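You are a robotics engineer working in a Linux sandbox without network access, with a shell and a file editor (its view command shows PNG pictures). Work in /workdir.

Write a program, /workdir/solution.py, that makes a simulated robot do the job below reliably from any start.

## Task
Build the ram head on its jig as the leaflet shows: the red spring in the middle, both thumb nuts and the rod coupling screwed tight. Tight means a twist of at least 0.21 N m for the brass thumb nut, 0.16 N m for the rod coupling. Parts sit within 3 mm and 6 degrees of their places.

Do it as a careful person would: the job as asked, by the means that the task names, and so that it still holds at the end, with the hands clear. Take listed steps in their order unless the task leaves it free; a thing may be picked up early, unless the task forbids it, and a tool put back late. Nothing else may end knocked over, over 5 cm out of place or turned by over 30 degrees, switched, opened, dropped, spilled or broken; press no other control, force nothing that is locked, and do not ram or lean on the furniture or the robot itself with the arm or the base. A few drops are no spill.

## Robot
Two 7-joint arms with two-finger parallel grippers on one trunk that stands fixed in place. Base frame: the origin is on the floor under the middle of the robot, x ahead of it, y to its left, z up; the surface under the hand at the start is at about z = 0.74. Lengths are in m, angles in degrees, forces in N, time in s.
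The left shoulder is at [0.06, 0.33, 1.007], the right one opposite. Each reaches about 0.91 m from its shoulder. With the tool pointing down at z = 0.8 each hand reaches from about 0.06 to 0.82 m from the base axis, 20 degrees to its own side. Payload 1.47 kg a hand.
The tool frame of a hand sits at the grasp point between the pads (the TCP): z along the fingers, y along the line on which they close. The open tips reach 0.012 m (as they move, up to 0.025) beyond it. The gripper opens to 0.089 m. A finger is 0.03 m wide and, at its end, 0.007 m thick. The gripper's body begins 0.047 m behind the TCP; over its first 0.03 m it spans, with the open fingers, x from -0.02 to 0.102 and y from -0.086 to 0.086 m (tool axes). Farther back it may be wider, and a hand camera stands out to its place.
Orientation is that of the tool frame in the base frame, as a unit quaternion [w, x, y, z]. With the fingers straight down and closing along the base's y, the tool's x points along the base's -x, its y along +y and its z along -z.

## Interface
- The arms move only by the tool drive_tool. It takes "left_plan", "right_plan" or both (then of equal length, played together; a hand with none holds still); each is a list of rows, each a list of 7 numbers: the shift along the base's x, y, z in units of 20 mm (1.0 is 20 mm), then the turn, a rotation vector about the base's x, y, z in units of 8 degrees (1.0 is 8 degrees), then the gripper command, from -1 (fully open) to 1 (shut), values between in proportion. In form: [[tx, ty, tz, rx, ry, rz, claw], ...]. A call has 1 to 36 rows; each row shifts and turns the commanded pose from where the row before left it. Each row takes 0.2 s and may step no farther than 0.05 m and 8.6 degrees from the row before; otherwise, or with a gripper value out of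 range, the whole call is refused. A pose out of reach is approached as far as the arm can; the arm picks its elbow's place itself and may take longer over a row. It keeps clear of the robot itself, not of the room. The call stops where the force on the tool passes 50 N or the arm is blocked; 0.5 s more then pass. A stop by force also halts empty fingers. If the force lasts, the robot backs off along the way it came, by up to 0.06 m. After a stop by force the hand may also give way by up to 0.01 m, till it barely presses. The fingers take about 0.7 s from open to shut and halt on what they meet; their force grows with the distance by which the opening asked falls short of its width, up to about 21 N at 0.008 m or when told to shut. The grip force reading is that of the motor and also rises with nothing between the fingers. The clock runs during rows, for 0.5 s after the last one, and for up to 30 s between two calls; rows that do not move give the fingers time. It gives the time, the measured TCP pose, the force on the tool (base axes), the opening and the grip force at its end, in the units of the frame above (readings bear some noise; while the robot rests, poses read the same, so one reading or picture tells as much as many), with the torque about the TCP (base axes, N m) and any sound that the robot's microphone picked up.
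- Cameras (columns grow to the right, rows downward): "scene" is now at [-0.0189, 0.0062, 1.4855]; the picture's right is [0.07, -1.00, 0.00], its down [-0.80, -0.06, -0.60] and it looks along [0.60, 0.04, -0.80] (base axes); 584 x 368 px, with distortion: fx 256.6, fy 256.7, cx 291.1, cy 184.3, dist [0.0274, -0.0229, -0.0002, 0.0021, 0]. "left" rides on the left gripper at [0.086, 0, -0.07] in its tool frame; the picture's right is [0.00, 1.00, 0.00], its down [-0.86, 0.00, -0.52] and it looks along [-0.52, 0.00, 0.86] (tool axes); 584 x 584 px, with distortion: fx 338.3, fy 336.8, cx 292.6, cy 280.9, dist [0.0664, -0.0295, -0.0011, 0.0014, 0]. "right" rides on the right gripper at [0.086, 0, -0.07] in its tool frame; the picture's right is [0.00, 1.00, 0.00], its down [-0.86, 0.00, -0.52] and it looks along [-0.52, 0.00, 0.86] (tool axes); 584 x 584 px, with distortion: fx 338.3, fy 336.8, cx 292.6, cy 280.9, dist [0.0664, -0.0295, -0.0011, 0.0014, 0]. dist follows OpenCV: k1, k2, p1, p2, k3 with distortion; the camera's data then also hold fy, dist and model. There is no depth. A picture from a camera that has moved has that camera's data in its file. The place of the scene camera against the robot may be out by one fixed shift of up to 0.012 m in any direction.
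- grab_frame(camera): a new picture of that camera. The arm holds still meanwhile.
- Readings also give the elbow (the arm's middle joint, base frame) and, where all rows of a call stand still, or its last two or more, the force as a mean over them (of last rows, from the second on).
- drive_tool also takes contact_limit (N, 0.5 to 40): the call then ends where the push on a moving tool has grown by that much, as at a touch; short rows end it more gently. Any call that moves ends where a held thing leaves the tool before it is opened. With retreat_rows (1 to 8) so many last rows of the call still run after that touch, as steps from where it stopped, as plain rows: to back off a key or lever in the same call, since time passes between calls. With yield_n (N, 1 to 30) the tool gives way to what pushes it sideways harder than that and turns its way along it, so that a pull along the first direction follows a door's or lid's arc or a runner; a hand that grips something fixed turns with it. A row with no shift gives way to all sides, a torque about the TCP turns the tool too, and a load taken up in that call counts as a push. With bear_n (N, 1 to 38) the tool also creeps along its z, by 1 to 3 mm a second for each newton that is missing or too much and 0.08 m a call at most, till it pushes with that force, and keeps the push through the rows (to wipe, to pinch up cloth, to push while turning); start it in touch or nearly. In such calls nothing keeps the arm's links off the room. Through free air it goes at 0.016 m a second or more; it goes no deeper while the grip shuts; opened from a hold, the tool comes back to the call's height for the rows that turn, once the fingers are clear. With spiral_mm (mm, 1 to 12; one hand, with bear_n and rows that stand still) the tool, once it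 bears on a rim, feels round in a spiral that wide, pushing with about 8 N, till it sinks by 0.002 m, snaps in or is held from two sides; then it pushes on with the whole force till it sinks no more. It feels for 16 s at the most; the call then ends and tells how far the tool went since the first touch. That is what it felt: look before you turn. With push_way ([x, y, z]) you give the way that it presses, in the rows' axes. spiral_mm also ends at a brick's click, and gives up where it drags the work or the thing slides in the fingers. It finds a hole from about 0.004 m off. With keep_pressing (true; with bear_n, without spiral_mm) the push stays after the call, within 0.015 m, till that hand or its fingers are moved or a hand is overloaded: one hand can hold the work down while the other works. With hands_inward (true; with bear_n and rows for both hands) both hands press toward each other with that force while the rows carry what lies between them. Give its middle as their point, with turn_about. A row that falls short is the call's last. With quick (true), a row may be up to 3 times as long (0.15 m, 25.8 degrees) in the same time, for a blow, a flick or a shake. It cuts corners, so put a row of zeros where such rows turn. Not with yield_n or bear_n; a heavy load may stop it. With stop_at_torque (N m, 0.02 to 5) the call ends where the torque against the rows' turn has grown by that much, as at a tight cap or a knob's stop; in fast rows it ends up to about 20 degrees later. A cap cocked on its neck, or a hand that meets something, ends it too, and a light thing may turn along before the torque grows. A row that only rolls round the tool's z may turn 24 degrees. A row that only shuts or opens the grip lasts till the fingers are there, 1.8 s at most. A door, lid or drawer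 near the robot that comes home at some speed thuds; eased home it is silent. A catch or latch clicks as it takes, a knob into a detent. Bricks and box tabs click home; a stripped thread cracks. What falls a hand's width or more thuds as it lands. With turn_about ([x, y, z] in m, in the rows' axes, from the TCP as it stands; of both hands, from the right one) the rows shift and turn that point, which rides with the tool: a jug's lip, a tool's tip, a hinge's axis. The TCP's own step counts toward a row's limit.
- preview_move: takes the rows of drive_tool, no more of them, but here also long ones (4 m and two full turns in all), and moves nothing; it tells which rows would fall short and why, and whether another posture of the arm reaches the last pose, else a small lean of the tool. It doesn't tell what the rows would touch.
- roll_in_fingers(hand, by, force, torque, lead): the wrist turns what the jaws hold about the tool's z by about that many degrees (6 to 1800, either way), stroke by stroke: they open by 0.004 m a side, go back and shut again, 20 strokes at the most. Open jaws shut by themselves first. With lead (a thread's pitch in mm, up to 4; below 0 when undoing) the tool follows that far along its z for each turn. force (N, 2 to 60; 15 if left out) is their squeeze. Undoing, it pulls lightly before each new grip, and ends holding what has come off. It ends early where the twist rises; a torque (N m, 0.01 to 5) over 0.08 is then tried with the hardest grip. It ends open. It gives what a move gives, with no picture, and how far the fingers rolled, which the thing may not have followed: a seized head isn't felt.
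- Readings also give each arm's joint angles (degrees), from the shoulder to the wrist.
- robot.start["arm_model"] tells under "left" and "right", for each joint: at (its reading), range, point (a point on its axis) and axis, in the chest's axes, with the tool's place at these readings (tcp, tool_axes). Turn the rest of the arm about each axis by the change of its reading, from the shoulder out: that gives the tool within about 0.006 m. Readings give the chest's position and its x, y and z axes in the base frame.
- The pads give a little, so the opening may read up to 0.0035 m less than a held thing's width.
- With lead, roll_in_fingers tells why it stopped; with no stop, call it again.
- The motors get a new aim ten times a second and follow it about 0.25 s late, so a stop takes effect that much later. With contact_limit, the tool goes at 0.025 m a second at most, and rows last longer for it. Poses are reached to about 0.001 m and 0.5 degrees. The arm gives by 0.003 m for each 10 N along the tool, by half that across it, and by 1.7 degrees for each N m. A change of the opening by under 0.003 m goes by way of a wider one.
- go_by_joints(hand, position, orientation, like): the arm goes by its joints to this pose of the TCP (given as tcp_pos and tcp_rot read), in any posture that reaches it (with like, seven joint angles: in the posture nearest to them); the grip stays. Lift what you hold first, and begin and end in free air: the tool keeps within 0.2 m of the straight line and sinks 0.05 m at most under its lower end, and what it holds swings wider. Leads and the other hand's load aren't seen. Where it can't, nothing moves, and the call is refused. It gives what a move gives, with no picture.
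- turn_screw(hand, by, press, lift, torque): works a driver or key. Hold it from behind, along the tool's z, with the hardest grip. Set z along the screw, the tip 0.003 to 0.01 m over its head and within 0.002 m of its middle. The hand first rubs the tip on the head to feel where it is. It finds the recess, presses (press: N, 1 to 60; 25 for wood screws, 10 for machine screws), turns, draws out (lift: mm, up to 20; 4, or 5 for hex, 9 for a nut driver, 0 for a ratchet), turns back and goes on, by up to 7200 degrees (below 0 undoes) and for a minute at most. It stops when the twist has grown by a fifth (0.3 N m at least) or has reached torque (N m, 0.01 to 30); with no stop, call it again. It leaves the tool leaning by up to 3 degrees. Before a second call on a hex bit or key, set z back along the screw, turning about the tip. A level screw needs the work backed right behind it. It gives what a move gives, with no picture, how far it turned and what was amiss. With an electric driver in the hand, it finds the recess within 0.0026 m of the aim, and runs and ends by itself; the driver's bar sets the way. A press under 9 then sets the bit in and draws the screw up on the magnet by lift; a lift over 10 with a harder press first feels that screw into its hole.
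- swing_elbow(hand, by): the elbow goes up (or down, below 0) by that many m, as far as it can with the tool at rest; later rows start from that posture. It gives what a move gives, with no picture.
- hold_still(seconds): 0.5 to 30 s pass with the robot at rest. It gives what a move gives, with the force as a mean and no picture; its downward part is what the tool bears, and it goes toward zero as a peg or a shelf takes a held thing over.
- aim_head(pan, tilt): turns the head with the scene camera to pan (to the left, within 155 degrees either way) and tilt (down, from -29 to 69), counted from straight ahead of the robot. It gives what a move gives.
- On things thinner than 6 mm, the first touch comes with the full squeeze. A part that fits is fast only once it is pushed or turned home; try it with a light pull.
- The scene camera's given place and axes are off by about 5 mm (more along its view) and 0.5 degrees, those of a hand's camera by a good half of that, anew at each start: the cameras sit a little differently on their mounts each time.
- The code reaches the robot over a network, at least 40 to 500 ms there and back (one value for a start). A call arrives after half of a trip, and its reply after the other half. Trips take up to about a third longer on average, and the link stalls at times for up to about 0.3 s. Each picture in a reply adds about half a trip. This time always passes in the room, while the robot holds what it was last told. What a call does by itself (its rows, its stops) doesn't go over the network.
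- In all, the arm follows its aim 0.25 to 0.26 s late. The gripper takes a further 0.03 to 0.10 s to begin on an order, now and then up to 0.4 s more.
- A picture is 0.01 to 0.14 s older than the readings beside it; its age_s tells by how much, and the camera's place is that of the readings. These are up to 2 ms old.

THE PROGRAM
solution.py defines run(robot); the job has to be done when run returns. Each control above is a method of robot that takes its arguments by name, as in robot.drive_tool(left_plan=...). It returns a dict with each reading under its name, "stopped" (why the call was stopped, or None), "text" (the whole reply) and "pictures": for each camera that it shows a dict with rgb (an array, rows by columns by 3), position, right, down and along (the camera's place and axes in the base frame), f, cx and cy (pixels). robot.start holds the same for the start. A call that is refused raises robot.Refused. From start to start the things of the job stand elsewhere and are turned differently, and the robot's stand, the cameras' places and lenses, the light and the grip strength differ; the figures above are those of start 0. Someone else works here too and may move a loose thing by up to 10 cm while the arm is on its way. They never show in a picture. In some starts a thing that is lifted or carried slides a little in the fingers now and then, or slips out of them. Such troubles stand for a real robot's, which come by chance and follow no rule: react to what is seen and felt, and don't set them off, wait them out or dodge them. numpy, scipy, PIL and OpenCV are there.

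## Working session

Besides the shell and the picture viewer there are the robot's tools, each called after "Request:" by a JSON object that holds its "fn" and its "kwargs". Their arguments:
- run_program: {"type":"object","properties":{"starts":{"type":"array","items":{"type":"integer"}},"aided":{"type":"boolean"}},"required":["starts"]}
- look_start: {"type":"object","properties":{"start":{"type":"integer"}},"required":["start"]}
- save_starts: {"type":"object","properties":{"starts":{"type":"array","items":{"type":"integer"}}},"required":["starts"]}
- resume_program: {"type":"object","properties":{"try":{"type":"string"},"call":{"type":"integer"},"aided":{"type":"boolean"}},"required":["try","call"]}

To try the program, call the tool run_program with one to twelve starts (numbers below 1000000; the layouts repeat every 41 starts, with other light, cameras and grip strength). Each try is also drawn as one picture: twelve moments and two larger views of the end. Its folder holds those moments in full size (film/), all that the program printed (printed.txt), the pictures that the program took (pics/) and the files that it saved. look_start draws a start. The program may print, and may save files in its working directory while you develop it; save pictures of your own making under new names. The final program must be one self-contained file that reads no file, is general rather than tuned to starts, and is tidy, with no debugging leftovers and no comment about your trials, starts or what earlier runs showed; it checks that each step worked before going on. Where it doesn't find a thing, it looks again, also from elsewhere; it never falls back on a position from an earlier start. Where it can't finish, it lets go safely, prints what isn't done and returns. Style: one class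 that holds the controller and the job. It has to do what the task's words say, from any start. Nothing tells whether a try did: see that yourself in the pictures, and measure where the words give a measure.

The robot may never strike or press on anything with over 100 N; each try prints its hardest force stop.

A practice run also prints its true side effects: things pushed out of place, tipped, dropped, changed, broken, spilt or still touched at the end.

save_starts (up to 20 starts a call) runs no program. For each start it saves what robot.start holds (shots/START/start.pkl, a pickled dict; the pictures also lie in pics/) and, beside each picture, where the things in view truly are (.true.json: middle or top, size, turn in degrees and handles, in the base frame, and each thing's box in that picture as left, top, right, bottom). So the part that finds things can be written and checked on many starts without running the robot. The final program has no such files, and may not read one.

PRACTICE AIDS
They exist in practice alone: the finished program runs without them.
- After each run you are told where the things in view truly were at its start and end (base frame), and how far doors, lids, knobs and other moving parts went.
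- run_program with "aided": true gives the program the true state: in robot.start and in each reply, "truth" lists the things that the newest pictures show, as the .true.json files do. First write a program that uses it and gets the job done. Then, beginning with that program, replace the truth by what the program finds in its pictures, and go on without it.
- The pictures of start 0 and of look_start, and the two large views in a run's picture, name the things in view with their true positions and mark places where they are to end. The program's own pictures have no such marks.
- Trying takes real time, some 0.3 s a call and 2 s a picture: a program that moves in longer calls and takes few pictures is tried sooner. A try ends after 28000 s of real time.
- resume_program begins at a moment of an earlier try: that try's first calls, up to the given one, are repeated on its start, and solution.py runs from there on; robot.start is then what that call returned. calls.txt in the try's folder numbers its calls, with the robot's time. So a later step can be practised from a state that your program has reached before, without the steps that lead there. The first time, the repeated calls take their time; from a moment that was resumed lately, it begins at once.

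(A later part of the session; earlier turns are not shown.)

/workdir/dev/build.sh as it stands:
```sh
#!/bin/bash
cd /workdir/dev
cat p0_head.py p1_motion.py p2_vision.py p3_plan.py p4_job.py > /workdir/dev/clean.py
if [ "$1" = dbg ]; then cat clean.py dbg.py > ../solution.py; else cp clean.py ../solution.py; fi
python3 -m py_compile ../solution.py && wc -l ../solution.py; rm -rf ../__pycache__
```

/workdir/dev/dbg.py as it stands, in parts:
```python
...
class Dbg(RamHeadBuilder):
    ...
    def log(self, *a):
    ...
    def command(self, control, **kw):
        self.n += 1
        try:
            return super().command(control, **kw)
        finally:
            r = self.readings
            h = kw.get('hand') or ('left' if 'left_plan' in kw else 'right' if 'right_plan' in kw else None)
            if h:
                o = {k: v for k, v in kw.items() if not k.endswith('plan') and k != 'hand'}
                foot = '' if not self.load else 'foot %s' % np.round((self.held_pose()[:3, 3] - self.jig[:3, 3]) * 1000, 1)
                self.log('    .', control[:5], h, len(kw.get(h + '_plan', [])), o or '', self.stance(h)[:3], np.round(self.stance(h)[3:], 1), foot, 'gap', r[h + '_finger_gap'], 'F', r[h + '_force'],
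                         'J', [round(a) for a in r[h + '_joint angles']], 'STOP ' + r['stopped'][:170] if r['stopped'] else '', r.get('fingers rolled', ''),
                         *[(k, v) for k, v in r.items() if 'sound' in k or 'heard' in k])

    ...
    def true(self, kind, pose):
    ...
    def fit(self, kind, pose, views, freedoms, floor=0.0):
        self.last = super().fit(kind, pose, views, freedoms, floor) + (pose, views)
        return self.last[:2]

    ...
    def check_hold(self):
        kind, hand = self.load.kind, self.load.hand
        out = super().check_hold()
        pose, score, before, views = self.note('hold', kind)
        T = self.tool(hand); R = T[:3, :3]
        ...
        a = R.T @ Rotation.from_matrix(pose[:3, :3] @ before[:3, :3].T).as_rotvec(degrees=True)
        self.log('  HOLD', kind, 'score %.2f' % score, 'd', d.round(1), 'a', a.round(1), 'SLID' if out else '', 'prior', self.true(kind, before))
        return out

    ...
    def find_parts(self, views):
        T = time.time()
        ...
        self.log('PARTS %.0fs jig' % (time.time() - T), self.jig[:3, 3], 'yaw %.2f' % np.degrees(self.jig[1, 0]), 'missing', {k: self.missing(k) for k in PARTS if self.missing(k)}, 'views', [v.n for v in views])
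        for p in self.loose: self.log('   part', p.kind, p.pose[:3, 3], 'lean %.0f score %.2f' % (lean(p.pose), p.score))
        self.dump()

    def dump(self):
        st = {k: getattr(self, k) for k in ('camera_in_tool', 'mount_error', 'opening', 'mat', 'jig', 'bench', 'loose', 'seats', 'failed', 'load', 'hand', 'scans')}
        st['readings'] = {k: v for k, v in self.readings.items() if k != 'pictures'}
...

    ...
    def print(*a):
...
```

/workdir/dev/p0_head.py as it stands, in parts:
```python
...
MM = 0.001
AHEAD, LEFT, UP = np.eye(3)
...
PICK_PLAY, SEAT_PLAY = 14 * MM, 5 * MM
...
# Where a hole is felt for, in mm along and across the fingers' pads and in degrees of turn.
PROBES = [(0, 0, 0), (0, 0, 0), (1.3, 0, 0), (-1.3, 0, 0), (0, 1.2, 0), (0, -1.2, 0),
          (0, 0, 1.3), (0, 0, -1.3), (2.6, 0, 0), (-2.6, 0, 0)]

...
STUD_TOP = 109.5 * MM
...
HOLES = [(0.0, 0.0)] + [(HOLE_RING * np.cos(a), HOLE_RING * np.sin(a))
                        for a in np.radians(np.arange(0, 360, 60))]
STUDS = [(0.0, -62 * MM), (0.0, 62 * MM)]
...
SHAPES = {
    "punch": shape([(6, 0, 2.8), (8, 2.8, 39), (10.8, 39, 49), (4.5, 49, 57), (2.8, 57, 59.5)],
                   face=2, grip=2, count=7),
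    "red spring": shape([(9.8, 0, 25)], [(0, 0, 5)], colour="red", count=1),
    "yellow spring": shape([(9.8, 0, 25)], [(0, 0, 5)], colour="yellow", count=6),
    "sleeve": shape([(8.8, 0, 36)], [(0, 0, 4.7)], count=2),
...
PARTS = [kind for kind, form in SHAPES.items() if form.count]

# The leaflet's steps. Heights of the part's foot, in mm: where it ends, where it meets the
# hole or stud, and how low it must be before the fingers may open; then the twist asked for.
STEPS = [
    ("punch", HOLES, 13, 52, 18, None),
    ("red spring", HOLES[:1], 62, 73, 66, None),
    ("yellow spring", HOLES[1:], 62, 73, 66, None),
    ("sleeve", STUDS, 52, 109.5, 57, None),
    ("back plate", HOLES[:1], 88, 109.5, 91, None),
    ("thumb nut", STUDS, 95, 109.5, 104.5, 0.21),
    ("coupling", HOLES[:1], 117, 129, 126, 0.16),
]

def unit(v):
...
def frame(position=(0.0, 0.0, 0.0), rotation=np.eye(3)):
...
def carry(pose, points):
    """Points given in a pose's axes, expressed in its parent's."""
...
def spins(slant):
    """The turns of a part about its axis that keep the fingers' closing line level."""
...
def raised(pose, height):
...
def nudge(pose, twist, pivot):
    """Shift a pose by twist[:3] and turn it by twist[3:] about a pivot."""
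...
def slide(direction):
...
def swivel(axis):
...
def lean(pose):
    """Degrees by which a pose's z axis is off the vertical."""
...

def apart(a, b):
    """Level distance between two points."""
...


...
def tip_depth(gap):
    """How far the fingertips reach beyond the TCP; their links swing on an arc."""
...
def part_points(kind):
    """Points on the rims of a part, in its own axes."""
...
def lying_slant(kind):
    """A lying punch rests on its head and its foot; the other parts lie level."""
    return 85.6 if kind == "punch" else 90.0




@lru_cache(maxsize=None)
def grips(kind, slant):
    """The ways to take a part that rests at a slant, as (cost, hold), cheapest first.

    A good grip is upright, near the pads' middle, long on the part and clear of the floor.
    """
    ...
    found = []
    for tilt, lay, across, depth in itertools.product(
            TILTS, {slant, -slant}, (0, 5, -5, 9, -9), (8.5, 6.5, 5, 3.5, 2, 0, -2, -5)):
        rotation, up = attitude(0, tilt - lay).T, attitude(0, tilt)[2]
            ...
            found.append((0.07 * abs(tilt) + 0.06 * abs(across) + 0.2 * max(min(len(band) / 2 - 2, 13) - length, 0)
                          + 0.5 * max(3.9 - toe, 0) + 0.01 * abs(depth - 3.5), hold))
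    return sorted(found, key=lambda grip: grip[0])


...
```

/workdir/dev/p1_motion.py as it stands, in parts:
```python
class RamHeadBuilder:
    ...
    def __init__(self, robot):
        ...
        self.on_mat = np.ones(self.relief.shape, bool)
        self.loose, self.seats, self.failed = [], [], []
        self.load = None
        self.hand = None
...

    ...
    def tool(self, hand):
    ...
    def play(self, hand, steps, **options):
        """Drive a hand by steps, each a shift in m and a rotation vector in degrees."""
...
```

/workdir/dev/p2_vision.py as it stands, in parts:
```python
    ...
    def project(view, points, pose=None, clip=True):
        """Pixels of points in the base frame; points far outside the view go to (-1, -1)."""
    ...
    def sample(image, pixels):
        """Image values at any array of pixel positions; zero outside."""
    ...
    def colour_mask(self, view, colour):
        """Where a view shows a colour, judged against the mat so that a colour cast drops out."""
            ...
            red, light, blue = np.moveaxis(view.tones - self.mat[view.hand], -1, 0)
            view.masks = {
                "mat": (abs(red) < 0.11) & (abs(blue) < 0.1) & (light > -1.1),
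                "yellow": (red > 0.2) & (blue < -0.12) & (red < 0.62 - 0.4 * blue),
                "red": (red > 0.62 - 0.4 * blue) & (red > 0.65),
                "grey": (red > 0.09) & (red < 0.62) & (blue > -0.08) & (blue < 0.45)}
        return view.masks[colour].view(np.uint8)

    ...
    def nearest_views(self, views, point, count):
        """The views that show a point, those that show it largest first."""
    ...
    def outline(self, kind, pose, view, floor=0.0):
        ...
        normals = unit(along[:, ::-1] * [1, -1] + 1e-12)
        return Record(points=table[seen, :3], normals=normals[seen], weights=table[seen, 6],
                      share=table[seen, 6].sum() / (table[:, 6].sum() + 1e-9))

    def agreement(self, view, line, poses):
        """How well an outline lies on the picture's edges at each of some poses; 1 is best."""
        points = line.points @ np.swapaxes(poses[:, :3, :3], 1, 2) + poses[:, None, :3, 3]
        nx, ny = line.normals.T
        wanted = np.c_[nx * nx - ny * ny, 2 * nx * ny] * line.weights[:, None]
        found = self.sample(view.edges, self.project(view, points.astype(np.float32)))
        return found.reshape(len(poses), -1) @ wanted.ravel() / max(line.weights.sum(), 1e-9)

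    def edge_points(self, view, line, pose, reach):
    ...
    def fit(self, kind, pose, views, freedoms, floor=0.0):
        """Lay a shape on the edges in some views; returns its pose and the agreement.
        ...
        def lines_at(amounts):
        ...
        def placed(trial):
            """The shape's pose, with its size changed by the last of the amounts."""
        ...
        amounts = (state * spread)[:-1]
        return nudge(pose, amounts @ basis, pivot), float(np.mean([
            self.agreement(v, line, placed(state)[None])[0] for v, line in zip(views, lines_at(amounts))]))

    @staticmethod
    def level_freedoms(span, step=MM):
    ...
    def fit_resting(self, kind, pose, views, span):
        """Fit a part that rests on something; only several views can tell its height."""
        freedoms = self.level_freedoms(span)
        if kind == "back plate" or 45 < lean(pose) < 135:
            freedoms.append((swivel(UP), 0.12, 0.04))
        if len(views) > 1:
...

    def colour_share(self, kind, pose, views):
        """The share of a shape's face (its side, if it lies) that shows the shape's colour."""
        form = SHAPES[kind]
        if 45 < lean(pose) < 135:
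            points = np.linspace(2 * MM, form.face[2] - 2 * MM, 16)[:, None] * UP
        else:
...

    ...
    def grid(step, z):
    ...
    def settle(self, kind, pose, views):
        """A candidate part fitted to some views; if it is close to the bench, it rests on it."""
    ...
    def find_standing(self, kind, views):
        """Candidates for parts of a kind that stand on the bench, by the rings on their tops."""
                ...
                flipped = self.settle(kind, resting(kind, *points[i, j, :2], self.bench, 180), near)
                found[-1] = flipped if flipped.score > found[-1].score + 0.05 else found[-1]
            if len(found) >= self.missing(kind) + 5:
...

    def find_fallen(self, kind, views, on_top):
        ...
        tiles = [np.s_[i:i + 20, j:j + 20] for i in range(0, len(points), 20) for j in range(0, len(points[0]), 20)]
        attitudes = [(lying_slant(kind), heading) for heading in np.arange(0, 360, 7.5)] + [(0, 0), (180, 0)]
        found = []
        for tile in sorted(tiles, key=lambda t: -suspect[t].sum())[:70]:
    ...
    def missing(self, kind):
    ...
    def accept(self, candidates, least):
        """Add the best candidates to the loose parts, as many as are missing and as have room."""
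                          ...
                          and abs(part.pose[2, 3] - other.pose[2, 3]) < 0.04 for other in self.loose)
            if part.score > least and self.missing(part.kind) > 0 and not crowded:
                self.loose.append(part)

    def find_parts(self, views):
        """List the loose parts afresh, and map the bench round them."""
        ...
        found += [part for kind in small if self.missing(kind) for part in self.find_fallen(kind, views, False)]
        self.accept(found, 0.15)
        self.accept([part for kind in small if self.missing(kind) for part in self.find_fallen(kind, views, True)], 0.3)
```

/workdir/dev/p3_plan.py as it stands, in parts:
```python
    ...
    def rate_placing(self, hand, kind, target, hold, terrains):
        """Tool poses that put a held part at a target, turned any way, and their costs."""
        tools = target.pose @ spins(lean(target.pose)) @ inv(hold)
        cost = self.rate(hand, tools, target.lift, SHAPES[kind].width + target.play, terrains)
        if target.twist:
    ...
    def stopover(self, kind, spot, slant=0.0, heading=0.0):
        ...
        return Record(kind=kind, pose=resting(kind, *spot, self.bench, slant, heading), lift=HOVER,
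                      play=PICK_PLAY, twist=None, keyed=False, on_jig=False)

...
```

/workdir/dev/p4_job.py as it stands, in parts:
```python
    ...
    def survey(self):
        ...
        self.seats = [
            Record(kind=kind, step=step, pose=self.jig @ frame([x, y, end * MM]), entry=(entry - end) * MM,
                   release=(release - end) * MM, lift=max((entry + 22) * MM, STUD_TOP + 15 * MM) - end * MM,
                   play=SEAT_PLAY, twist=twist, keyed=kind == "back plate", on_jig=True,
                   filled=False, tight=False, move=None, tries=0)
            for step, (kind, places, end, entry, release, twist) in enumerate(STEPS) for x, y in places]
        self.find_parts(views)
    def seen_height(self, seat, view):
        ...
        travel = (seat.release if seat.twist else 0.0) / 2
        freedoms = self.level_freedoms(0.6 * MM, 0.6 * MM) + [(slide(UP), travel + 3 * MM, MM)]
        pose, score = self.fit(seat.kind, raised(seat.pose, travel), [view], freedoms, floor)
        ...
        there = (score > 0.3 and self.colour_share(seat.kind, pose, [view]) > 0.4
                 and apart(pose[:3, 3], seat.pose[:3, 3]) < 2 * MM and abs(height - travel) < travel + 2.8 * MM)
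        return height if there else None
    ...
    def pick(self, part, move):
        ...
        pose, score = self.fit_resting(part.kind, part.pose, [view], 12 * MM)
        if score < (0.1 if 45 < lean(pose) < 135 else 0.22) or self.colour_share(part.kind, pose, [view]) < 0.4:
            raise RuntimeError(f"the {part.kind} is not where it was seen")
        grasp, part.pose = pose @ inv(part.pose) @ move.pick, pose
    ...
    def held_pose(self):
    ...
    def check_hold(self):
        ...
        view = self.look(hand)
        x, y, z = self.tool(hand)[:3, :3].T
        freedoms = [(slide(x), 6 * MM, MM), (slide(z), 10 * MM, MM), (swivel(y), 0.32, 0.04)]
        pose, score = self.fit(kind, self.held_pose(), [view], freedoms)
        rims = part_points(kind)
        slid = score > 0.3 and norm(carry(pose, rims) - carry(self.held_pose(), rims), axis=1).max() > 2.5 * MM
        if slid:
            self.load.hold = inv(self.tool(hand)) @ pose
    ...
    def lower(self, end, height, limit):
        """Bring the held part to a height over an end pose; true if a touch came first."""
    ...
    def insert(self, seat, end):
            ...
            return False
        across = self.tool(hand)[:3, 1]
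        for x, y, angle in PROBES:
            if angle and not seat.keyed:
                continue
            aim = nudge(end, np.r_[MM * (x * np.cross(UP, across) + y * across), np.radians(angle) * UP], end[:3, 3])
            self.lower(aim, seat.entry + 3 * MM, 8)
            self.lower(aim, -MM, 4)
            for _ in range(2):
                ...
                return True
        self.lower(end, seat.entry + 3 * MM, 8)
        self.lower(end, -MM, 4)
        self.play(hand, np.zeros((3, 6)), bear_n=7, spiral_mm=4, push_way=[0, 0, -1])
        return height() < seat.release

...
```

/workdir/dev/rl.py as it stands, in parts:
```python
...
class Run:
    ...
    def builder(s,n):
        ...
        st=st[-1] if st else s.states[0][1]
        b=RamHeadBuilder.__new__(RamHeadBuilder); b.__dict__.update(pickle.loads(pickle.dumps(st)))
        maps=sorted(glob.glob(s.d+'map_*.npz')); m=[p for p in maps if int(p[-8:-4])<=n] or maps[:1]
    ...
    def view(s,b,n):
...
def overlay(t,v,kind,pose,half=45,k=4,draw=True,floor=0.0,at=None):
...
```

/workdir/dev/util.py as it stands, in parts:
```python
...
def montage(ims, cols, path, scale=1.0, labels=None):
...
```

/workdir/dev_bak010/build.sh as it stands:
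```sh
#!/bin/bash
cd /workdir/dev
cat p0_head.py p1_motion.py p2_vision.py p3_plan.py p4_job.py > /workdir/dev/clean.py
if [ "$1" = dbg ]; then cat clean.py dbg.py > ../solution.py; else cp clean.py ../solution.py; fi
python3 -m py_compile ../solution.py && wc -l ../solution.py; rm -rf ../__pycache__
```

```bash
cd /workdir/dev; python3 - <<'EOF'
def sub(path, pairs):
    s=open(path).read()
    for a,b in pairs:
        assert s.count(a)==1,(path,a,s.count(a))
        s=s.replace(a,b)
    open(path,'w').write(s)
sub('p0_head.py',[
('''PROBES = [(0, 0, 0), (0, 0, 0), (1.3, 0, 0), (-1.3, 0, 0), (0, 1.2, 0), (0, -1.2, 0),
          (0, 0, 1.3), (0, 0, -1.3), (2.6, 0, 0), (-2.6, 0, 0)]''',
'''PROBES = [(0, 0, 0), (0, 0, 0), (1.8, 0, 0), (-1.8, 0, 0), (0, 1.5, 0), (0, -1.5, 0),
          (0, 0, 1.3), (0, 0, -1.3), (3.8, 0, 0), (-3.8, 0, 0)]'''),
('''# The leaflet's steps. Heights of the part's foot, in mm: where it ends, where it meets the
# hole or stud, and how low it must be before the fingers may open; then the twist asked for.
STEPS = [
    ("punch", HOLES, 13, 52, 18, None),
    ("red spring", HOLES[:1], 62, 73, 66, None),
    ("yellow spring", HOLES[1:], 62, 73, 66, None),
    ("sleeve", STUDS, 52, 109.5, 57, None),
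    ("back plate", HOLES[:1], 88, 109.5, 91, None),
    ("thumb nut", STUDS, 95, 109.5, 104.5, 0.21),
    ("coupling", HOLES[:1], 117, 129, 126, 0.16),
]''','''# The leaflet's steps. Heights of the part's foot, in mm: where it ends, where the hand takes
# it to, where it meets the hole or stud, and how low it must be before the fingers may open.
# Last comes the twist that is asked for.
STEPS = [
    ("punch", HOLES, 13, 22, 52, 32, None),
    ("red spring", HOLES[:1], 62, 62, 73, 67, None),
    ("yellow spring", HOLES[1:], 62, 62, 73, 67, None),
    ("sleeve", STUDS, 52, 52, 109.5, 62, None),
    ("back plate", HOLES[:1], 88, 88, 109.5, 93, None),
    ("thumb nut", STUDS, 95, 95, 109.5, 104.5, 0.21),
    ("coupling", HOLES[:1], 117, 117, 129, 126, 0.16),
]'''),
('''    return 85.6 if kind == "punch" else 90.0



''','''    return 85.6 if kind == "punch" else 90.0

'''),
("(8.5, 6.5, 5, 3.5, 2, 0, -2, -5)):","(12, 8.5, 6.5, 5, 3.5, 2, 0, -2, -5)):"),
("+ 0.5 * max(3.9 - toe, 0) + 0.01 * abs(depth - 3.5), hold))","+ 0.5 * max(3.9 - toe, 0) + 0.04 * abs(depth + len(band) / 4 - 17), hold))"),
("A good grip is upright, near the pads' middle, long on the part and clear of the floor.","A good grip is upright, well inside the pads, long on the part and clear of the floor."),
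])
sub('p1_motion.py',[("        self.loose, self.seats, self.failed = [], [], []\n","        self.loose, self.seats, self.failed, self.ghosts = [], [], [], []\n")])
sub('p2_vision.py',[
('''        attitudes = [(lying_slant(kind), heading) for heading in np.arange(0, 360, 7.5)] + [(0, 0), (180, 0)]
''','''        attitudes = [(0, 0)] + [(180, 0)] * (kind in ("thumb nut", "coupling"))
        attitudes += [(lying_slant(kind), heading) for heading in np.arange(0, 360, 7.5)]
'''),
('''            if part.score > least and self.missing(part.kind) > 0 and not crowded:
''','''            disproved = part.score < 0.3 and any(apart(part.pose[:3, 3], g) < 0.04 for g in self.ghosts)
            if part.score > least and self.missing(part.kind) > 0 and not (crowded or disproved):
'''),
])
sub('p3_plan.py',[
("        tools = target.pose @ spins(lean(target.pose)) @ inv(hold)\n","        tools = raised(target.pose, target.short) @ spins(lean(target.pose)) @ inv(hold)\n"),
("play=PICK_PLAY, twist=None,","short=0.0, play=PICK_PLAY, twist=None,"),
])
sub('p4_job.py',[
('''            Record(kind=kind, step=step, pose=self.jig @ frame([x, y, end * MM]), entry=(entry - end) * MM,
                   release=(release - end) * MM, lift=max((entry + 22) * MM, STUD_TOP + 15 * MM) - end * MM,
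''','''            Record(kind=kind, step=step, pose=self.jig @ frame([x, y, end * MM]), short=(goal - end) * MM,
                   entry=(entry - goal) * MM, release=(release - goal) * MM,
                   lift=max((entry + 22) * MM, STUD_TOP + 15 * MM) - goal * MM,
'''),
("for step, (kind, places, end, entry, release, twist) in","for step, (kind, places, end, goal, entry, release, twist) in"),
("self.level_freedoms(0.6 * MM, 0.6 * MM) + [(slide(UP), travel + 3 * MM, MM)]","self.level_freedoms(1.2 * MM, 0.6 * MM) + [(slide(UP), travel + 4 * MM, MM)]"),
("apart(pose[:3, 3], seat.pose[:3, 3]) < 2 * MM and abs(height - travel) < travel + 2.8 * MM)","apart(pose[:3, 3], seat.pose[:3, 3]) < 2.5 * MM and -4 * MM < height < 2 * travel + 2.8 * MM)"),
('''        if score < (0.1 if 45 < lean(pose) < 135 else 0.22) or self.colour_share(part.kind, pose, [view]) < 0.4:
''','''        if score < (0.17 if 45 < lean(pose) < 135 else 0.25) or self.colour_share(part.kind, pose, [view]) < 0.4:
            self.ghosts.append(part.pose[:3, 3])
'''),
('''        x, y, z = self.tool(hand)[:3, :3].T
        freedoms = [(slide(x), 6 * MM, MM), (slide(z), 10 * MM, MM), (swivel(y), 0.32, 0.04)]
        pose, score = self.fit(kind, self.held_pose(), [view], freedoms)
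        rims = part_points(kind)
        slid = score > 0.3 and norm(carry(pose, rims) - carry(self.held_pose(), rims), axis=1).max() > 2.5 * MM
''','''        across = self.tool(hand)[:3, 1]
        (_, unmoved), (pose, score) = (
            self.fit(kind, self.held_pose(), [view], [(slide(np.cross(UP, across)), along * MM, MM),
                                                      (slide(UP), down * MM, MM), (swivel(across), angle, 0.04)])
            for along, down, angle in ((1.5, 1.5, 0.04), (3, 14, 0.44)))
        slid = score > max(unmoved + 0.08, 0.2)
'''),
('''        self.lower(end, seat.entry + 3 * MM, 8)
        self.lower(end, -MM, 4)
        self.play(hand, np.zeros((3, 6)), bear_n=7, spiral_mm=4, push_way=[0, 0, -1])
''','''        # A punch is held so far from its foot that the spiral would tip it in the fingers.
        if seat.kind != "punch":
            self.lower(end, seat.entry + 3 * MM, 8)
            self.lower(end, -MM, 4)
            self.play(hand, np.zeros((3, 6)), bear_n=7, spiral_mm=4, push_way=[0, 0, -1])
'''),
])
sub('dbg.py',[
("'load', 'hand', 'scans')}","'load', 'hand', 'scans', 'ghosts')}"),
("'J', [round(a) for a in r[h + '_joint angles']], 'STOP ' + r['stopped'][:170]","'J', [round(a) for a in r[h + '_joint angles']], 'E', np.round(r[h + '_elbow'], 2), 'STOP ' + r['stopped'][:110]"),
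("        self.last = super().fit(kind, pose, views, freedoms, floor) + (pose, views)\n","        self.prev = getattr(self, 'last', None)\n        self.last = super().fit(kind, pose, views, freedoms, floor) + (pose, views)\n"),
("'score %.2f' % score, 'd', d.round(1), 'a', a.round(1), 'SLID' if out else '', 'prior', self.true(kind, before))","'score %.2f/%.2f' % (self.prev[1], score), 'd', d.round(1), 'a %.1f' % a[1], 'SLID' if out else '', 'prior', self.true(kind, before), *(['fit', self.true(kind, pose)] if out else []))"),
("        for p in self.loose: self.log('   part', p.kind, p.pose[:3, 3], 'lean %.0f score %.2f' % (lean(p.pose), p.score))\n","        for p in self.loose: self.log('   part' if lean(p.pose) < 1 and p.score > 0.4 else '   ODD', p.kind, p.pose[:3, 3], 'lean %.0f score %.2f' % (lean(p.pose), p.score))\n"),
])
EOF
sed -i "s/b=RamHeadBuilder.__new__(RamHeadBuilder); b.__dict__/b=RamHeadBuilder.__new__(RamHeadBuilder); b.ghosts=[]; b.__dict__/" rl.py
./build.sh dbg; cat > a5.py <<'EOF'
from rl import *
# redo find_parts on logged scans
for spec in sys.argv[1:]:
    name,*ns=spec.split(':')
    r=Run(name)
    for l in r.log:
        if ' PARTS ' in l and (not ns or l.split()[0] in ns):
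            n=int(l.split()[0]); b=r.builder(n); old=b.loose
            V=[r.view(b,k) for k in eval(l.split('views')[1])]
            T=time.time(); b.find_parts(V)
            print(name,n,'%.0fs'%(time.time()-T),'missing',{k:b.missing(k) for k in PARTS if b.missing(k)},{k:[round(p.score,2) for p in b.loose if p.kind==k and lean(p.pose)<1] for k in ('punch','coupling','thumb nut')})
            for p in b.loose:
                if lean(p.pose)>1 or p.score<0.4: print('    ',p.kind,p.pose[:3,3],'lean %.0f score %.2f'%(lean(p.pose),p.score))
EOF
python3 a5.py 010_start14:221:63 010_start2:192:619; python3 -c "
from rl import *
for k in PARTS:
    c,h=grips(k,0)[0]; print(k,c,(tip_depth(SHAPES[k].width)-carry(h,SHAPES[k].middle)[2])*1000)"
```

```text
1516 ../solution.py
010_start14 63 51s missing {} {'punch': [0.59, 0.58, 0.55, 0.54, 0.52, 0.52], 'coupling': [0.56], 'thumb nut': [0.75, 0.59]}
     punch [0.5514 0.1202 0.7485] lean 86 score 0.29
010_start14 221 45s missing {} {'punch': [0.63, 0.62, 0.61, 0.61], 'coupling': [0.55], 'thumb nut': [0.78]}
     thumb nut [ 0.6408 -0.2745  0.7611] lean 180 score 0.51
     punch [0.3284 0.0169 0.7485] lean 86 score 0.33
     punch [0.5525 0.121  0.7485] lean 86 score 0.25
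     punch [ 0.965  -0.2723  0.7485] lean 86 score 0.15
010_start2 192 93s missing {'punch': 2} {'punch': [0.61, 0.59], 'coupling': [0.58], 'thumb nut': [0.78, 0.75]}
     punch [0.6487 0.2215 0.7474] lean 86 score 0.20
010_start2 619 95s missing {'punch': 1} {'punch': [], 'coupling': [0.54], 'thumb nut': [0.82, 0.75]}
     punch [0.7548 0.4615 0.7474] lean 86 score 0.24
     punch [0.649  0.2214 0.7474] lean 86 score 0.21
     punch [ 0.4836 -0.0695  0.7474] lean 86 score 0.18
     punch [0.4944 0.008  0.7474] lean 86 score 0.17
     punch [0.6441 0.1343 0.7984] lean 86 score 0.31
punch 0.01 11.999999999999996
red spring 0.02 5.000000000000001
yellow spring 0.02 5.000000000000001
sleeve 0.04 0.0
back plate 0.02 6.499999999999999
thumb nut 0.2 6.499999999999999
coupling 0.12 5.000000000000001
```

```bash
cd /workdir/dev; cat > a6.py <<'EOF'
from rl import *
ims=[];L=[]
def scan(name,n):
    r=Run(name); l=[l for l in r.log if ' PARTS ' in l and int(l.split()[0])==n][0]
    b=r.builder(n); return r,b,[r.view(b,k) for k in eval(l.split('views')[1])]
for name,n in (('010_start2',619),('010_start14',221)):
    r,b,V=scan(name,n)
    for p in b.loose:
        if lean(p.pose)>45 and not (p.kind=='punch' and lean(p.pose)>135):
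            near=b.nearest_views(V,carry(p.pose,SHAPES[p.kind].middle),3)
            for v in near:
                ims.append(overlay(b,v,p.kind,p.pose,48,2.2,False)); L.append('%d'%v.n)
            v=near[0]; ims.append(overlay(b,v,p.kind,p.pose,48,2.2)); L.append('%.2f'%p.score)
            for k in range(3-len(near)): ims.append(ims[-1]*0); L.append('')
montage(ims,8,'/tmp/a.png',1.0,L)
EOF
python3 a6.py
```

```text
(no output)
```

View /tmp/a.png

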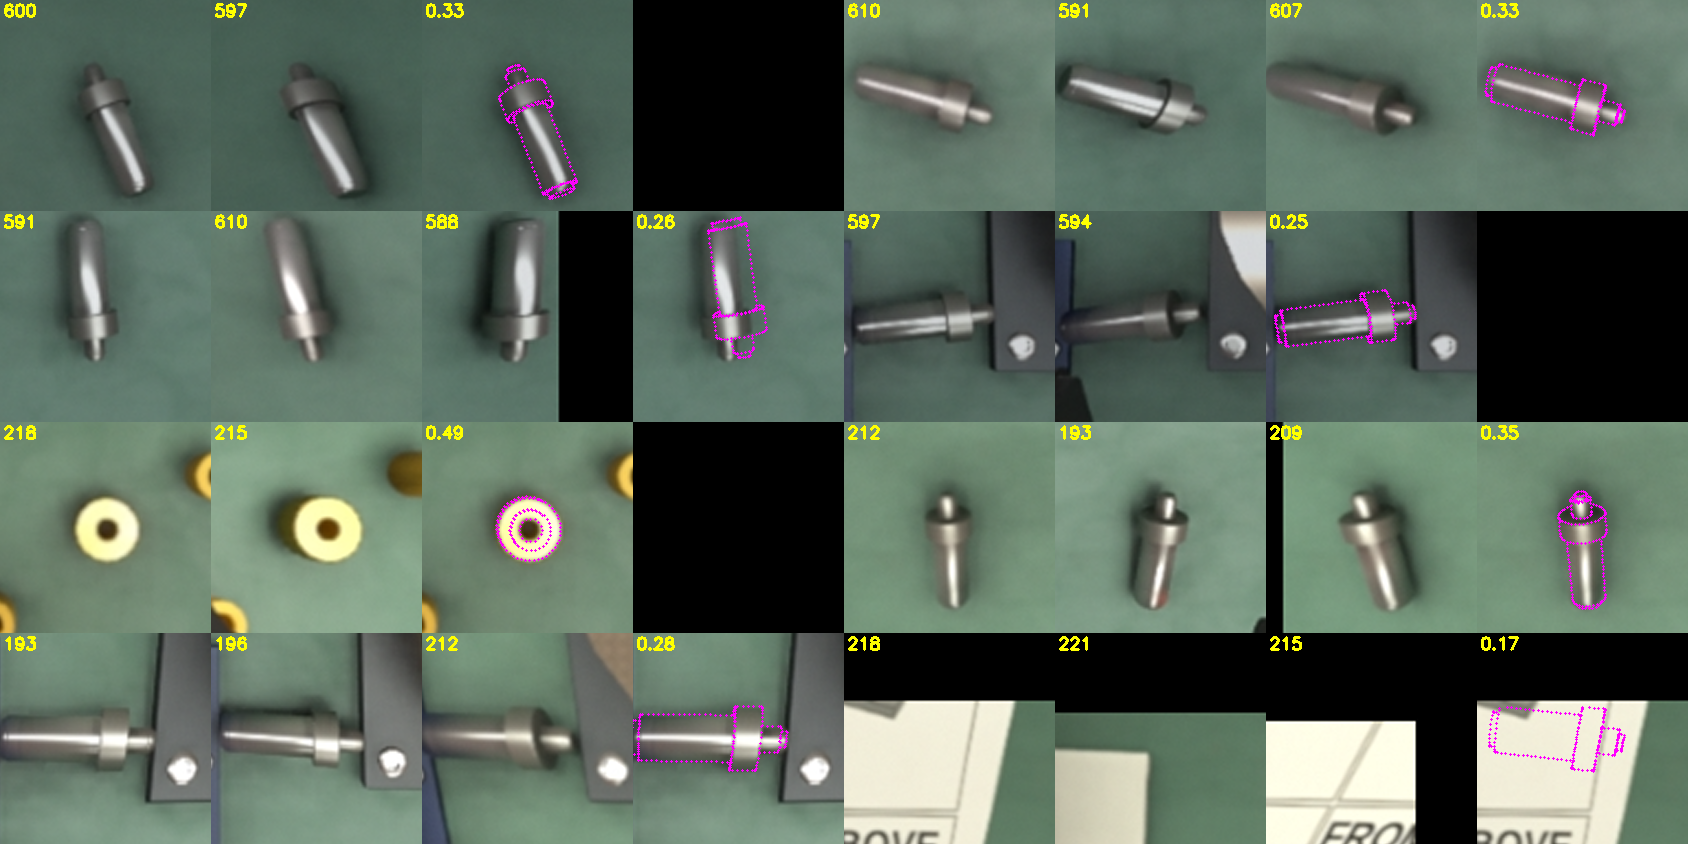

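```bash
cd /workdir/dev; cat > a7.py <<'EOF'
from rl import *
def scan(name,n):
    r=Run(name); l=[l for l in r.log if ' PARTS ' in l and int(l.split()[0])==n][0]
    b=r.builder(n); return r,b,[r.view(b,k) for k in eval(l.split('views')[1])]
if __name__=='__main__':
  r,b,V=scan('010_start14',221)
  b.loose=[]
  for c in b.find_standing('thumb nut',V): print(c.pose[:3,3],round(lean(c.pose)),'%.2f'%c.score)
  print([l for l in r.log if 'thumb nut' in l][:4])
  pose=frame([0.6405,-0.2745,b.bench]); near=b.nearest_views(V,pose[:3,3],4)
  print([(v.n,b.fit_resting('thumb nut',pose,[v],3*MM)[0][:3,3],round(b.fit_resting('thumb nut',pose,[v],3*MM)[1],2)) for v in near])
  print(b.settle('thumb nut',pose,near))
EOF
python3 a7.py
```

```text
[ 0.6654 -0.3208  0.7407] 0 0.39
[ 0.5184 -0.3734  0.7407] 0 0.33
[ 0.5328 -0.1539  0.761 ] 180 0.37
[ 0.601  -0.2234  0.7407] 0 0.32
[ 0.4095 -0.0822  0.7605] 180 0.32
[ 0.4194 -0.1595  0.759 ] 180 0.31
['  63  111.2    part thumb nut [ 0.6405 -0.274   0.7407] lean 0 score 0.71', '  63  111.2    part thumb nut [ 0.6561 -0.1644  0.7407] lean 0 score 0.57', ' 157  270.9    part thumb nut [ 0.6406 -0.2741  0.7407] lean 0 score 0.75', ' 157  270.9    part thumb nut [ 0.6558 -0.1642  0.7407] lean 0 score 0.67']
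[(218, array([ 0.6407, -0.2744,  0.7407]), 0.88), (215, array([ 0.6409, -0.2742,  0.7407]), 0.8)]
namespace(kind='thumb nut', pose=array([[ 1.    ,  0.    ,  0.    ,  0.6408],
       [ 0.    ,  1.    ,  0.    , -0.2744],
       [ 0.    ,  0.    ,  1.    ,  0.7407],
       [ 0.    ,  0.    ,  0.    ,  1.    ]]), score=0.8327455727234483)
```

```bash
cd /workdir/dev; cat > ed.py <<'EOF'
def sub(path, pairs):
    s=open('/workdir/dev/'+path).read()
    for a,b in pairs:
        assert s.count(a)==1,(path,a,s.count(a))
        s=s.replace(a,b)
    open('/workdir/dev/'+path,'w').write(s)
EOF
python3 - <<'EOF'
from ed import sub
sub('p2_vision.py',[
('''                "yellow": (red > 0.2) & (blue < -0.12) & (red < 0.62 - 0.4 * blue),
''','''                "yellow": (red > 0.14) & (blue < -0.12) & (red < 0.62 - 0.4 * blue) | glare,
'''),
('''                "grey": (red > 0.09) & (red < 0.62) & (blue > -0.08) & (blue < 0.45)}
''','''                "grey": (red > 0.09) & (red < 0.62) & (blue > -0.08) & (blue < 0.45) | glare}
'''),
('''            view.masks = {
''','''            glare = view.rgb[..., :2].min(2) > 235
            view.masks = {
'''),
('''        return Record(points=table[seen, :3], normals=normals[seen], weights=table[seen, 6],
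                      share=table[seen, 6].sum() / (table[:, 6].sum() + 1e-9))

    def agreement(self, view, line, poses):
        """How well an outline lies on the picture's edges at each of some poses; 1 is best."""
        points = line.points @ np.swapaxes(poses[:, :3, :3], 1, 2) + poses[:, None, :3, 3]
        nx, ny = line.normals.T
        wanted = np.c_[nx * nx - ny * ny, 2 * nx * ny] * line.weights[:, None]
        found = self.sample(view.edges, self.project(view, points.astype(np.float32)))
        return found.reshape(len(poses), -1) @ wanted.ravel() / max(line.weights.sum(), 1e-9)
''','''        return Record(points=table[seen, :3], normals=normals[seen], weights=table[seen, 6], colour=form.colour,
                      share=table[seen, 6].sum() / (table[:, 6].sum() + 1e-9),
                      patches=self.side_patches(form, eye) if lies(pose) else None)

    @staticmethod
    def side_patches(form, eye):
        """Points inside a shape as an eye sees it from the side, and as many just outside it."""
        aside = unit(np.cross(UP, eye))
        heights = np.linspace(2 * MM, form.height - 2 * MM, 12)
        radii = form.body[np.searchsorted(form.body[:, 2], heights), 0]
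        return np.array([heights[:, None] * UP + offsets[:, None] * aside for offsets
                         in (0.6 * radii, -0.6 * radii, radii + 3 * MM, -radii - 3 * MM)]).reshape(-1, 3)

    def agreement(self, view, line, poses):
        """How well an outline lies on the picture's edges at each of some poses; about 1 is best.

        A lying part's flanks mirror the mat and show hardly any edge, so its colour counts too.
        """
        def shown(image, points):
            points = points @ np.swapaxes(poses[:, :3, :3], 1, 2) + poses[:, None, :3, 3]
            return self.sample(image, self.project(view, points.astype(np.float32))).reshape(len(poses), -1)

        nx, ny = line.normals.T
        wanted = np.c_[nx * nx - ny * ny, 2 * nx * ny] * line.weights[:, None]
        score = shown(view.edges, line.points) @ wanted.ravel() / max(line.weights.sum(), 1e-9)
        if line.patches is not None:
            inside, outside = np.split(shown(self.colour_mask(view, line.colour), line.patches), 2, axis=1)
            score += 0.4 * (inside.mean(1) - outside.mean(1))
        return score
'''),
('''        return nudge(pose, amounts @ basis, pivot), float(np.mean([
            self.agreement(v, line, placed(state)[None])[0] for v, line in zip(views, lines_at(amounts))]))
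''','''        score = np.mean([self.agreement(v, line, placed(state)[None])[0]
                         for v, line in zip(views, lines_at(amounts))])
        if score < merit.max() - 0.03:
            amounts, score = grid[merit.argmax()], merit.max()
        return nudge(pose, amounts @ basis, pivot), float(score)
'''),
('if kind == "back plate" or 45 < lean(pose) < 135:\n            freedoms.append((swivel(UP), 0.12, 0.04))','if kind == "back plate" or lies(pose):\n            freedoms.append((swivel(UP), 0.2 if lies(pose) else 0.12, 0.04))'),
("        if 45 < lean(pose) < 135:\n            points","        if lies(pose):\n            points"),
("flipped.score > found[-1].score + 0.05","flipped.score > found[-1].score + 0.1"),
("        self.accept(found, 0.15)\n","        self.accept(found, 0.25)\n"),
("disproved = part.score < 0.3 and","disproved = part.score < 0.42 and"),
])
sub('p0_head.py',[('''def apart(a, b):''','''def lies(pose):
    return 45 < lean(pose) < 135


def apart(a, b):''')])
sub('p4_job.py',[("score < (0.17 if 45 < lean(pose) < 135 else 0.25) or","score < 0.25 or")])
EOF
(python3 a5.py 010_start14:221:63:596 010_start0:508 > /tmp/o1 &  python3 a5.py 010_start2:192:619:503 > /tmp/o2; wait); cat /tmp/o1 /tmp/o2
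```

```text
010_start14 63 54s missing {} {'punch': [0.59, 0.58, 0.55, 0.54, 0.52, 0.52], 'coupling': [0.56], 'thumb nut': [0.75, 0.59]}
     punch [0.5516 0.1201 0.7485] lean 86 score 0.65
010_start14 221 136s missing {} {'punch': [0.63, 0.62, 0.61, 0.61], 'coupling': [0.55], 'thumb nut': [0.83, 0.8]}
     punch [0.3285 0.017  0.7485] lean 86 score 0.71
     punch [0.5525 0.121  0.7485] lean 86 score 0.62
     punch [0.6408 0.0479 0.7599] lean 86 score 0.38
010_start14 596 135s missing {} {'punch': [0.65, 0.59, 0.57, 0.56], 'coupling': [0.55], 'thumb nut': [0.8, 0.77]}
     punch [0.3288 0.0171 0.7485] lean 86 score 0.69
     punch [0.5527 0.1208 0.7485] lean 86 score 0.63
     punch [ 0.6822 -0.0641  0.7595] lean 86 score 0.31
010_start0 508 35s missing {} {'punch': [0.61, 0.6, 0.59, 0.56, 0.56], 'coupling': [0.57], 'thumb nut': [0.79, 0.79]}
     punch [ 0.4305 -0.0936  0.7485] lean 86 score 0.65
     punch [ 0.9116 -0.6569  0.7485] lean 86 score 0.27
010_start2 192 128s missing {} {'punch': [0.61, 0.59], 'coupling': [0.58], 'thumb nut': [0.78, 0.75]}
     punch [0.6488 0.2215 0.7474] lean 86 score 0.58
     punch [0.7538 0.4625 0.7474] lean 86 score 0.52
     punch [0.7701 0.1377 0.7982] lean 86 score 0.36
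010_start2 503 119s missing {} {'punch': [0.56], 'coupling': [0.54], 'thumb nut': [0.81, 0.79]}
     punch [0.6485 0.2219 0.7474] lean 86 score 0.66
     punch [0.7546 0.4618 0.7474] lean 86 score 0.60
     punch [0.4934 0.012  0.7474] lean 86 score 0.52
     punch [0.6402 0.4117 0.7782] lean 86 score 0.41
     punch [0.6803 0.3525 0.7797] lean 86 score 0.33
010_start2 619 123s missing {} {'punch': [], 'coupling': [0.54], 'thumb nut': [0.82, 0.75]}
     punch [ 0.4837 -0.0696  0.7474] lean 86 score 0.65
     punch [0.7548 0.4616 0.7474] lean 86 score 0.64
     punch [0.6488 0.2214 0.7474] lean 86 score 0.55
     punch [0.4931 0.0129 0.7474] lean 86 score 0.50
     punch [0.6388 0.4011 0.779 ] lean 86 score 0.38
     punch [0.6443 0.138  0.7987] lean 86 score 0.36
```

```bash
cd /workdir/dev; python3 - <<'EOF'
from ed import sub
sub('p2_vision.py',[("        self.accept(found, 0.25)\n","        self.accept(found, 0.3)\n"),("part.score < 0.42 and","part.score < 0.47 and")])
sub('p4_job.py',[("score < 0.25 or","score < (0.33 if lies(pose) else 0.25) or")])
EOF
./build.sh dbg
```

```text
1543 ../solution.py
```

Request:
{"fn": "run_program", "kwargs": {"starts": [0,2,14,4], "aided": true}}

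```text
start 0: the program ran to its end; ended at 2041 s after 914 calls; force stops 0; side effects: none; picture: runs/011_start0/film.png
truly, at the start (base frame, m): ram punch middle [0.378, 0.167, 0.77], turned 39.0 degrees; red spring middle [0.48, -0.247, 0.752], turned -73.0 degrees; ram punch middle [0.76, 0.34, 0.77], turned -134.0 degrees; yellow spring middle [0.419, -0.339, 0.752], turned -77.0 degrees; ram punch middle [0.35, 0.078, 0.77], turned -73.0 degrees; yellow spring middle [0.62, -0.168, 0.752], turned -89.0 degrees; ram punch middle [0.573, -0.152, 0.77], turned -156.0 degrees; yellow spring middle [0.501, -0.153, 0.752], turned -85.0 degrees; ram punch middle [0.45, 0.39, 0.77], turned -47.0 degrees; yellow spring middle [0.492, -0.323, 0.752], turned -111.0 degrees; ram punch middle [0.488, -0.004, 0.77], turned 3.0 degrees; yellow spring middle [0.489, -0.098, 0.752], turned -97.0 degrees; ram punch middle [0.65, 0.424, 0.77], turned -135.0 degrees; yellow spring middle [0.562, -0.273, 0.752], turned 54.0 degrees; ram back plate middle [0.732, 0.213, 0.76], turned -179.0 degrees; spacer sleeve middle [0.553, -0.44, 0.758], turned -83.0 degrees
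truly, at the end (base frame, m): ram punch middle [0.631, -0.065, 0.783], turned 79.0 degrees; red spring middle [0.61, -0.03, 0.814], turned -53.0 degrees; yellow spring middle [0.651, -0.03, 0.814], turned -57.0 degrees; yellow spring middle [0.62, -0.144, 0.75], turned -106.0 degrees; yellow spring middle [0.567, -0.03, 0.814], turned -55.0 degrees; yellow spring middle [0.589, 0.005, 0.814], turned -21.0 degrees; yellow spring middle [0.589, -0.065, 0.814], turned -98.0 degrees; yellow spring middle [0.631, 0.006, 0.814], turned 13.0 degrees; ram back plate middle [0.732, 0.213, 0.76], turned -179.0 degrees; spacer sleeve middle [0.553, -0.44, 0.758], turned -83.0 degrees; brass thumb nut middle [0.752, -0.206, 0.748], turned 125.0 degrees
88 Setback: the part slipped out of the fingers
228 Setback: the part slipped out of the fingers
280 Setback: the part slipped out of the fingers
458 Setback: the part slipped out of the fingers
534 Setback: no way was found to bring a yellow spring to its seat
576 Setback: no way was found to bring a yellow spring to its seat
618 Setback: no way was found to bring a yellow spring to its seat
660 Setback: no way was found to bring a yellow spring to its seat
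702 Setback: no way was found to bring a yellow spring to its seat
744 Setback: no way was found to bring a yellow spring to its seat
786 Setback: no way was found to bring a yellow spring to its seat
828 Setback: no way was found to bring a yellow spring to its seat
870 Setback: no way was found to bring a yellow spring to its seat
912 Setback: no way was found to bring a yellow spring to its seat
914 Not done: yellow spring (not fitted), sleeve (not fitted), sleeve (not fitted), back plate (not fitted), thumb nut (not fitted), thumb nut (not fitted), coupling (not fitted).

start 2: the program ran to its end; ended at 2474 s after 998 calls; force stops 0; side effects: none; picture: runs/011_start2/film.png
truly, at the start (base frame, m): ram punch middle [0.494, 0.237, 0.77], turned 85.0 degrees; red spring middle [0.538, -0.118, 0.752], turned -113.0 degrees; ram punch middle [0.653, 0.191, 0.75], turned 29.0 degrees; yellow spring middle [0.633, -0.275, 0.752], turned -128.0 degrees; ram punch middle [0.579, 0.164, 0.77], turned 73.0 degrees; yellow spring middle [0.698, -0.072, 0.752], turned -103.0 degrees; ram punch middle [0.653, 0.424, 0.774], turned 24.0 degrees; yellow spring middle [0.795, -0.065, 0.752], turned -61.0 degrees; ram punch middle [0.575, 0.031, 0.77], turned -38.0 degrees; yellow spring middle [0.713, -0.128, 0.752], turned -75.0 degrees; ram punch middle [0.561, 0.105, 0.77], turned 62.0 degrees; yellow spring middle [0.646, -0.082, 0.752], turned -103.0 degrees; ram punch middle [0.71, 0.451, 0.77], turned -47.0 degrees; yellow spring middle [0.622, -0.146, 0.752], turned -106.0 degrees; ram back plate middle [0.818, 0.275, 0.76], turned -79.0 degrees; spacer sleeve middle [0.515, 0.173, 0.758], turned 64.0 degrees
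truly, at the end (base frame, m): ram back plate middle [0.711, 0.07, 0.848], turned -90.0 degrees; brass thumb nut middle [0.71, 0.008, 0.842], turned -72.0 degrees; brass thumb nut middle [0.71, 0.132, 0.842], turned -177.0 degrees; rod coupling middle [0.711, 0.07, 0.874], turned 11.0 degrees
108 Setback: the part slipped out of the fingers
195 Setback: the part slipped out of the fingers
464 Setback: the right arm fell short of its goal
476 Setback: the right arm fell short of its goal
543 Setback: the right arm fell short of its goal
556 Setback: the right arm fell short of its goal
560 Setback: the right arm fell short of its goal
627 Setback: the right arm fell short of its goal
640 Setback: the right arm fell short of its goal
721 Setback: the right arm fell short of its goal
998 The ram head is built.

start 14: the program ran to its end; ended at 1546 s after 643 calls; force stops 0; side effects: none; picture: runs/011_start14/film.png
truly, at the start (base frame, m): ram punch middle [0.461, -0.087, 0.77], turned -70.0 degrees; red spring middle [0.434, -0.41, 0.752], turned -70.0 degrees; ram punch middle [0.443, 0.003, 0.77], turned -126.0 degrees; yellow spring middle [0.518, -0.376, 0.752], turned -98.0 degrees; ram punch middle [0.621, 0.135, 0.77], turned -171.0 degrees; yellow spring middle [0.534, -0.154, 0.752], turned -77.0 degrees; ram punch middle [0.552, 0.091, 0.75], turned 156.0 degrees; yellow spring middle [0.602, -0.225, 0.752], turned -59.0 degrees; ram punch middle [0.457, 0.064, 0.77], turned -50.0 degrees; yellow spring middle [0.663, -0.321, 0.752], turned -115.0 degrees; ram punch middle [0.654, 0.18, 0.77], turned -127.0 degrees; yellow spring middle [0.411, -0.084, 0.752], turned -77.0 degrees; ram punch middle [0.71, 0.13, 0.77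], turned 67.0 degrees; yellow spring middle [0.421, -0.16, 0.752], turned 69.0 degrees; ram back plate middle [0.724, 0.347, 0.76], turned 156.0 degrees; spacer sleeve middle [0.725, -0.026, 0.758], turned 102.0 degrees
truly, at the end (base frame, m): ram back plate middle [0.61, -0.03, 0.848], turned 90.0 degrees; brass thumb nut middle [0.61, 0.032, 0.842], turned -36.0 degrees; brass thumb nut middle [0.61, -0.092, 0.842], turned -79.0 degrees; rod coupling middle [0.61, -0.03, 0.874], turned 21.0 degrees
181 Setback: the fingers did not shut on the punch
476 Setback: the fingers did not shut on the thumb nut
643 The ram head is built.

start 4: the program ran to its end; ended at 1299 s after 479 calls; force stops 0; side effects: none; picture: runs/011_start4/film.png
truly, at the start (base frame, m): ram punch middle [0.542, -0.034, 0.77], turned -157.0 degrees; red spring middle [0.466, -0.32, 0.752], turned -91.0 degrees; ram punch middle [0.495, -0.163, 0.77], turned 66.0 degrees; yellow spring middle [0.534, -0.383, 0.752], turned 176.0 degrees; ram punch middle [0.742, 0.133, 0.77], turned 157.0 degrees; yellow spring middle [0.519, -0.206, 0.752], turned -65.0 degrees; ram punch middle [0.712, 0.055, 0.77], turned -87.0 degrees; yellow spring middle [0.566, -0.195, 0.752], turned -55.0 degrees; ram punch middle [0.438, 0.178, 0.77], turned 140.0 degrees; yellow spring middle [0.613, -0.334, 0.752], turned -120.0 degrees; ram punch middle [0.809, 0.068, 0.77], turned -26.0 degrees; yellow spring middle [0.45, -0.128, 0.752], turned -55.0 degrees; ram punch middle [0.799, -0.036, 0.77], turned 143.0 degrees; yellow spring middle [0.674, -0.331, 0.752], turned -107.0 degrees; ram back plate middle [0.87, 0.239, 0.76], turned -88.0 degrees; spacer sleeve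 middle [0.524, -0.337, 0.758], turned 159.0 degrees
truly, at the end (base frame, m): ram back plate middle [0.66, -0.079, 0.848], turned -90.0 degrees; brass thumb nut middle [0.66, -0.142, 0.842], turned -22.0 degrees; brass thumb nut middle [0.66, -0.018, 0.843], turned -125.0 degrees; rod coupling middle [0.66, -0.079, 0.874], turned -173.0 degrees
479 The ram head is built.
```

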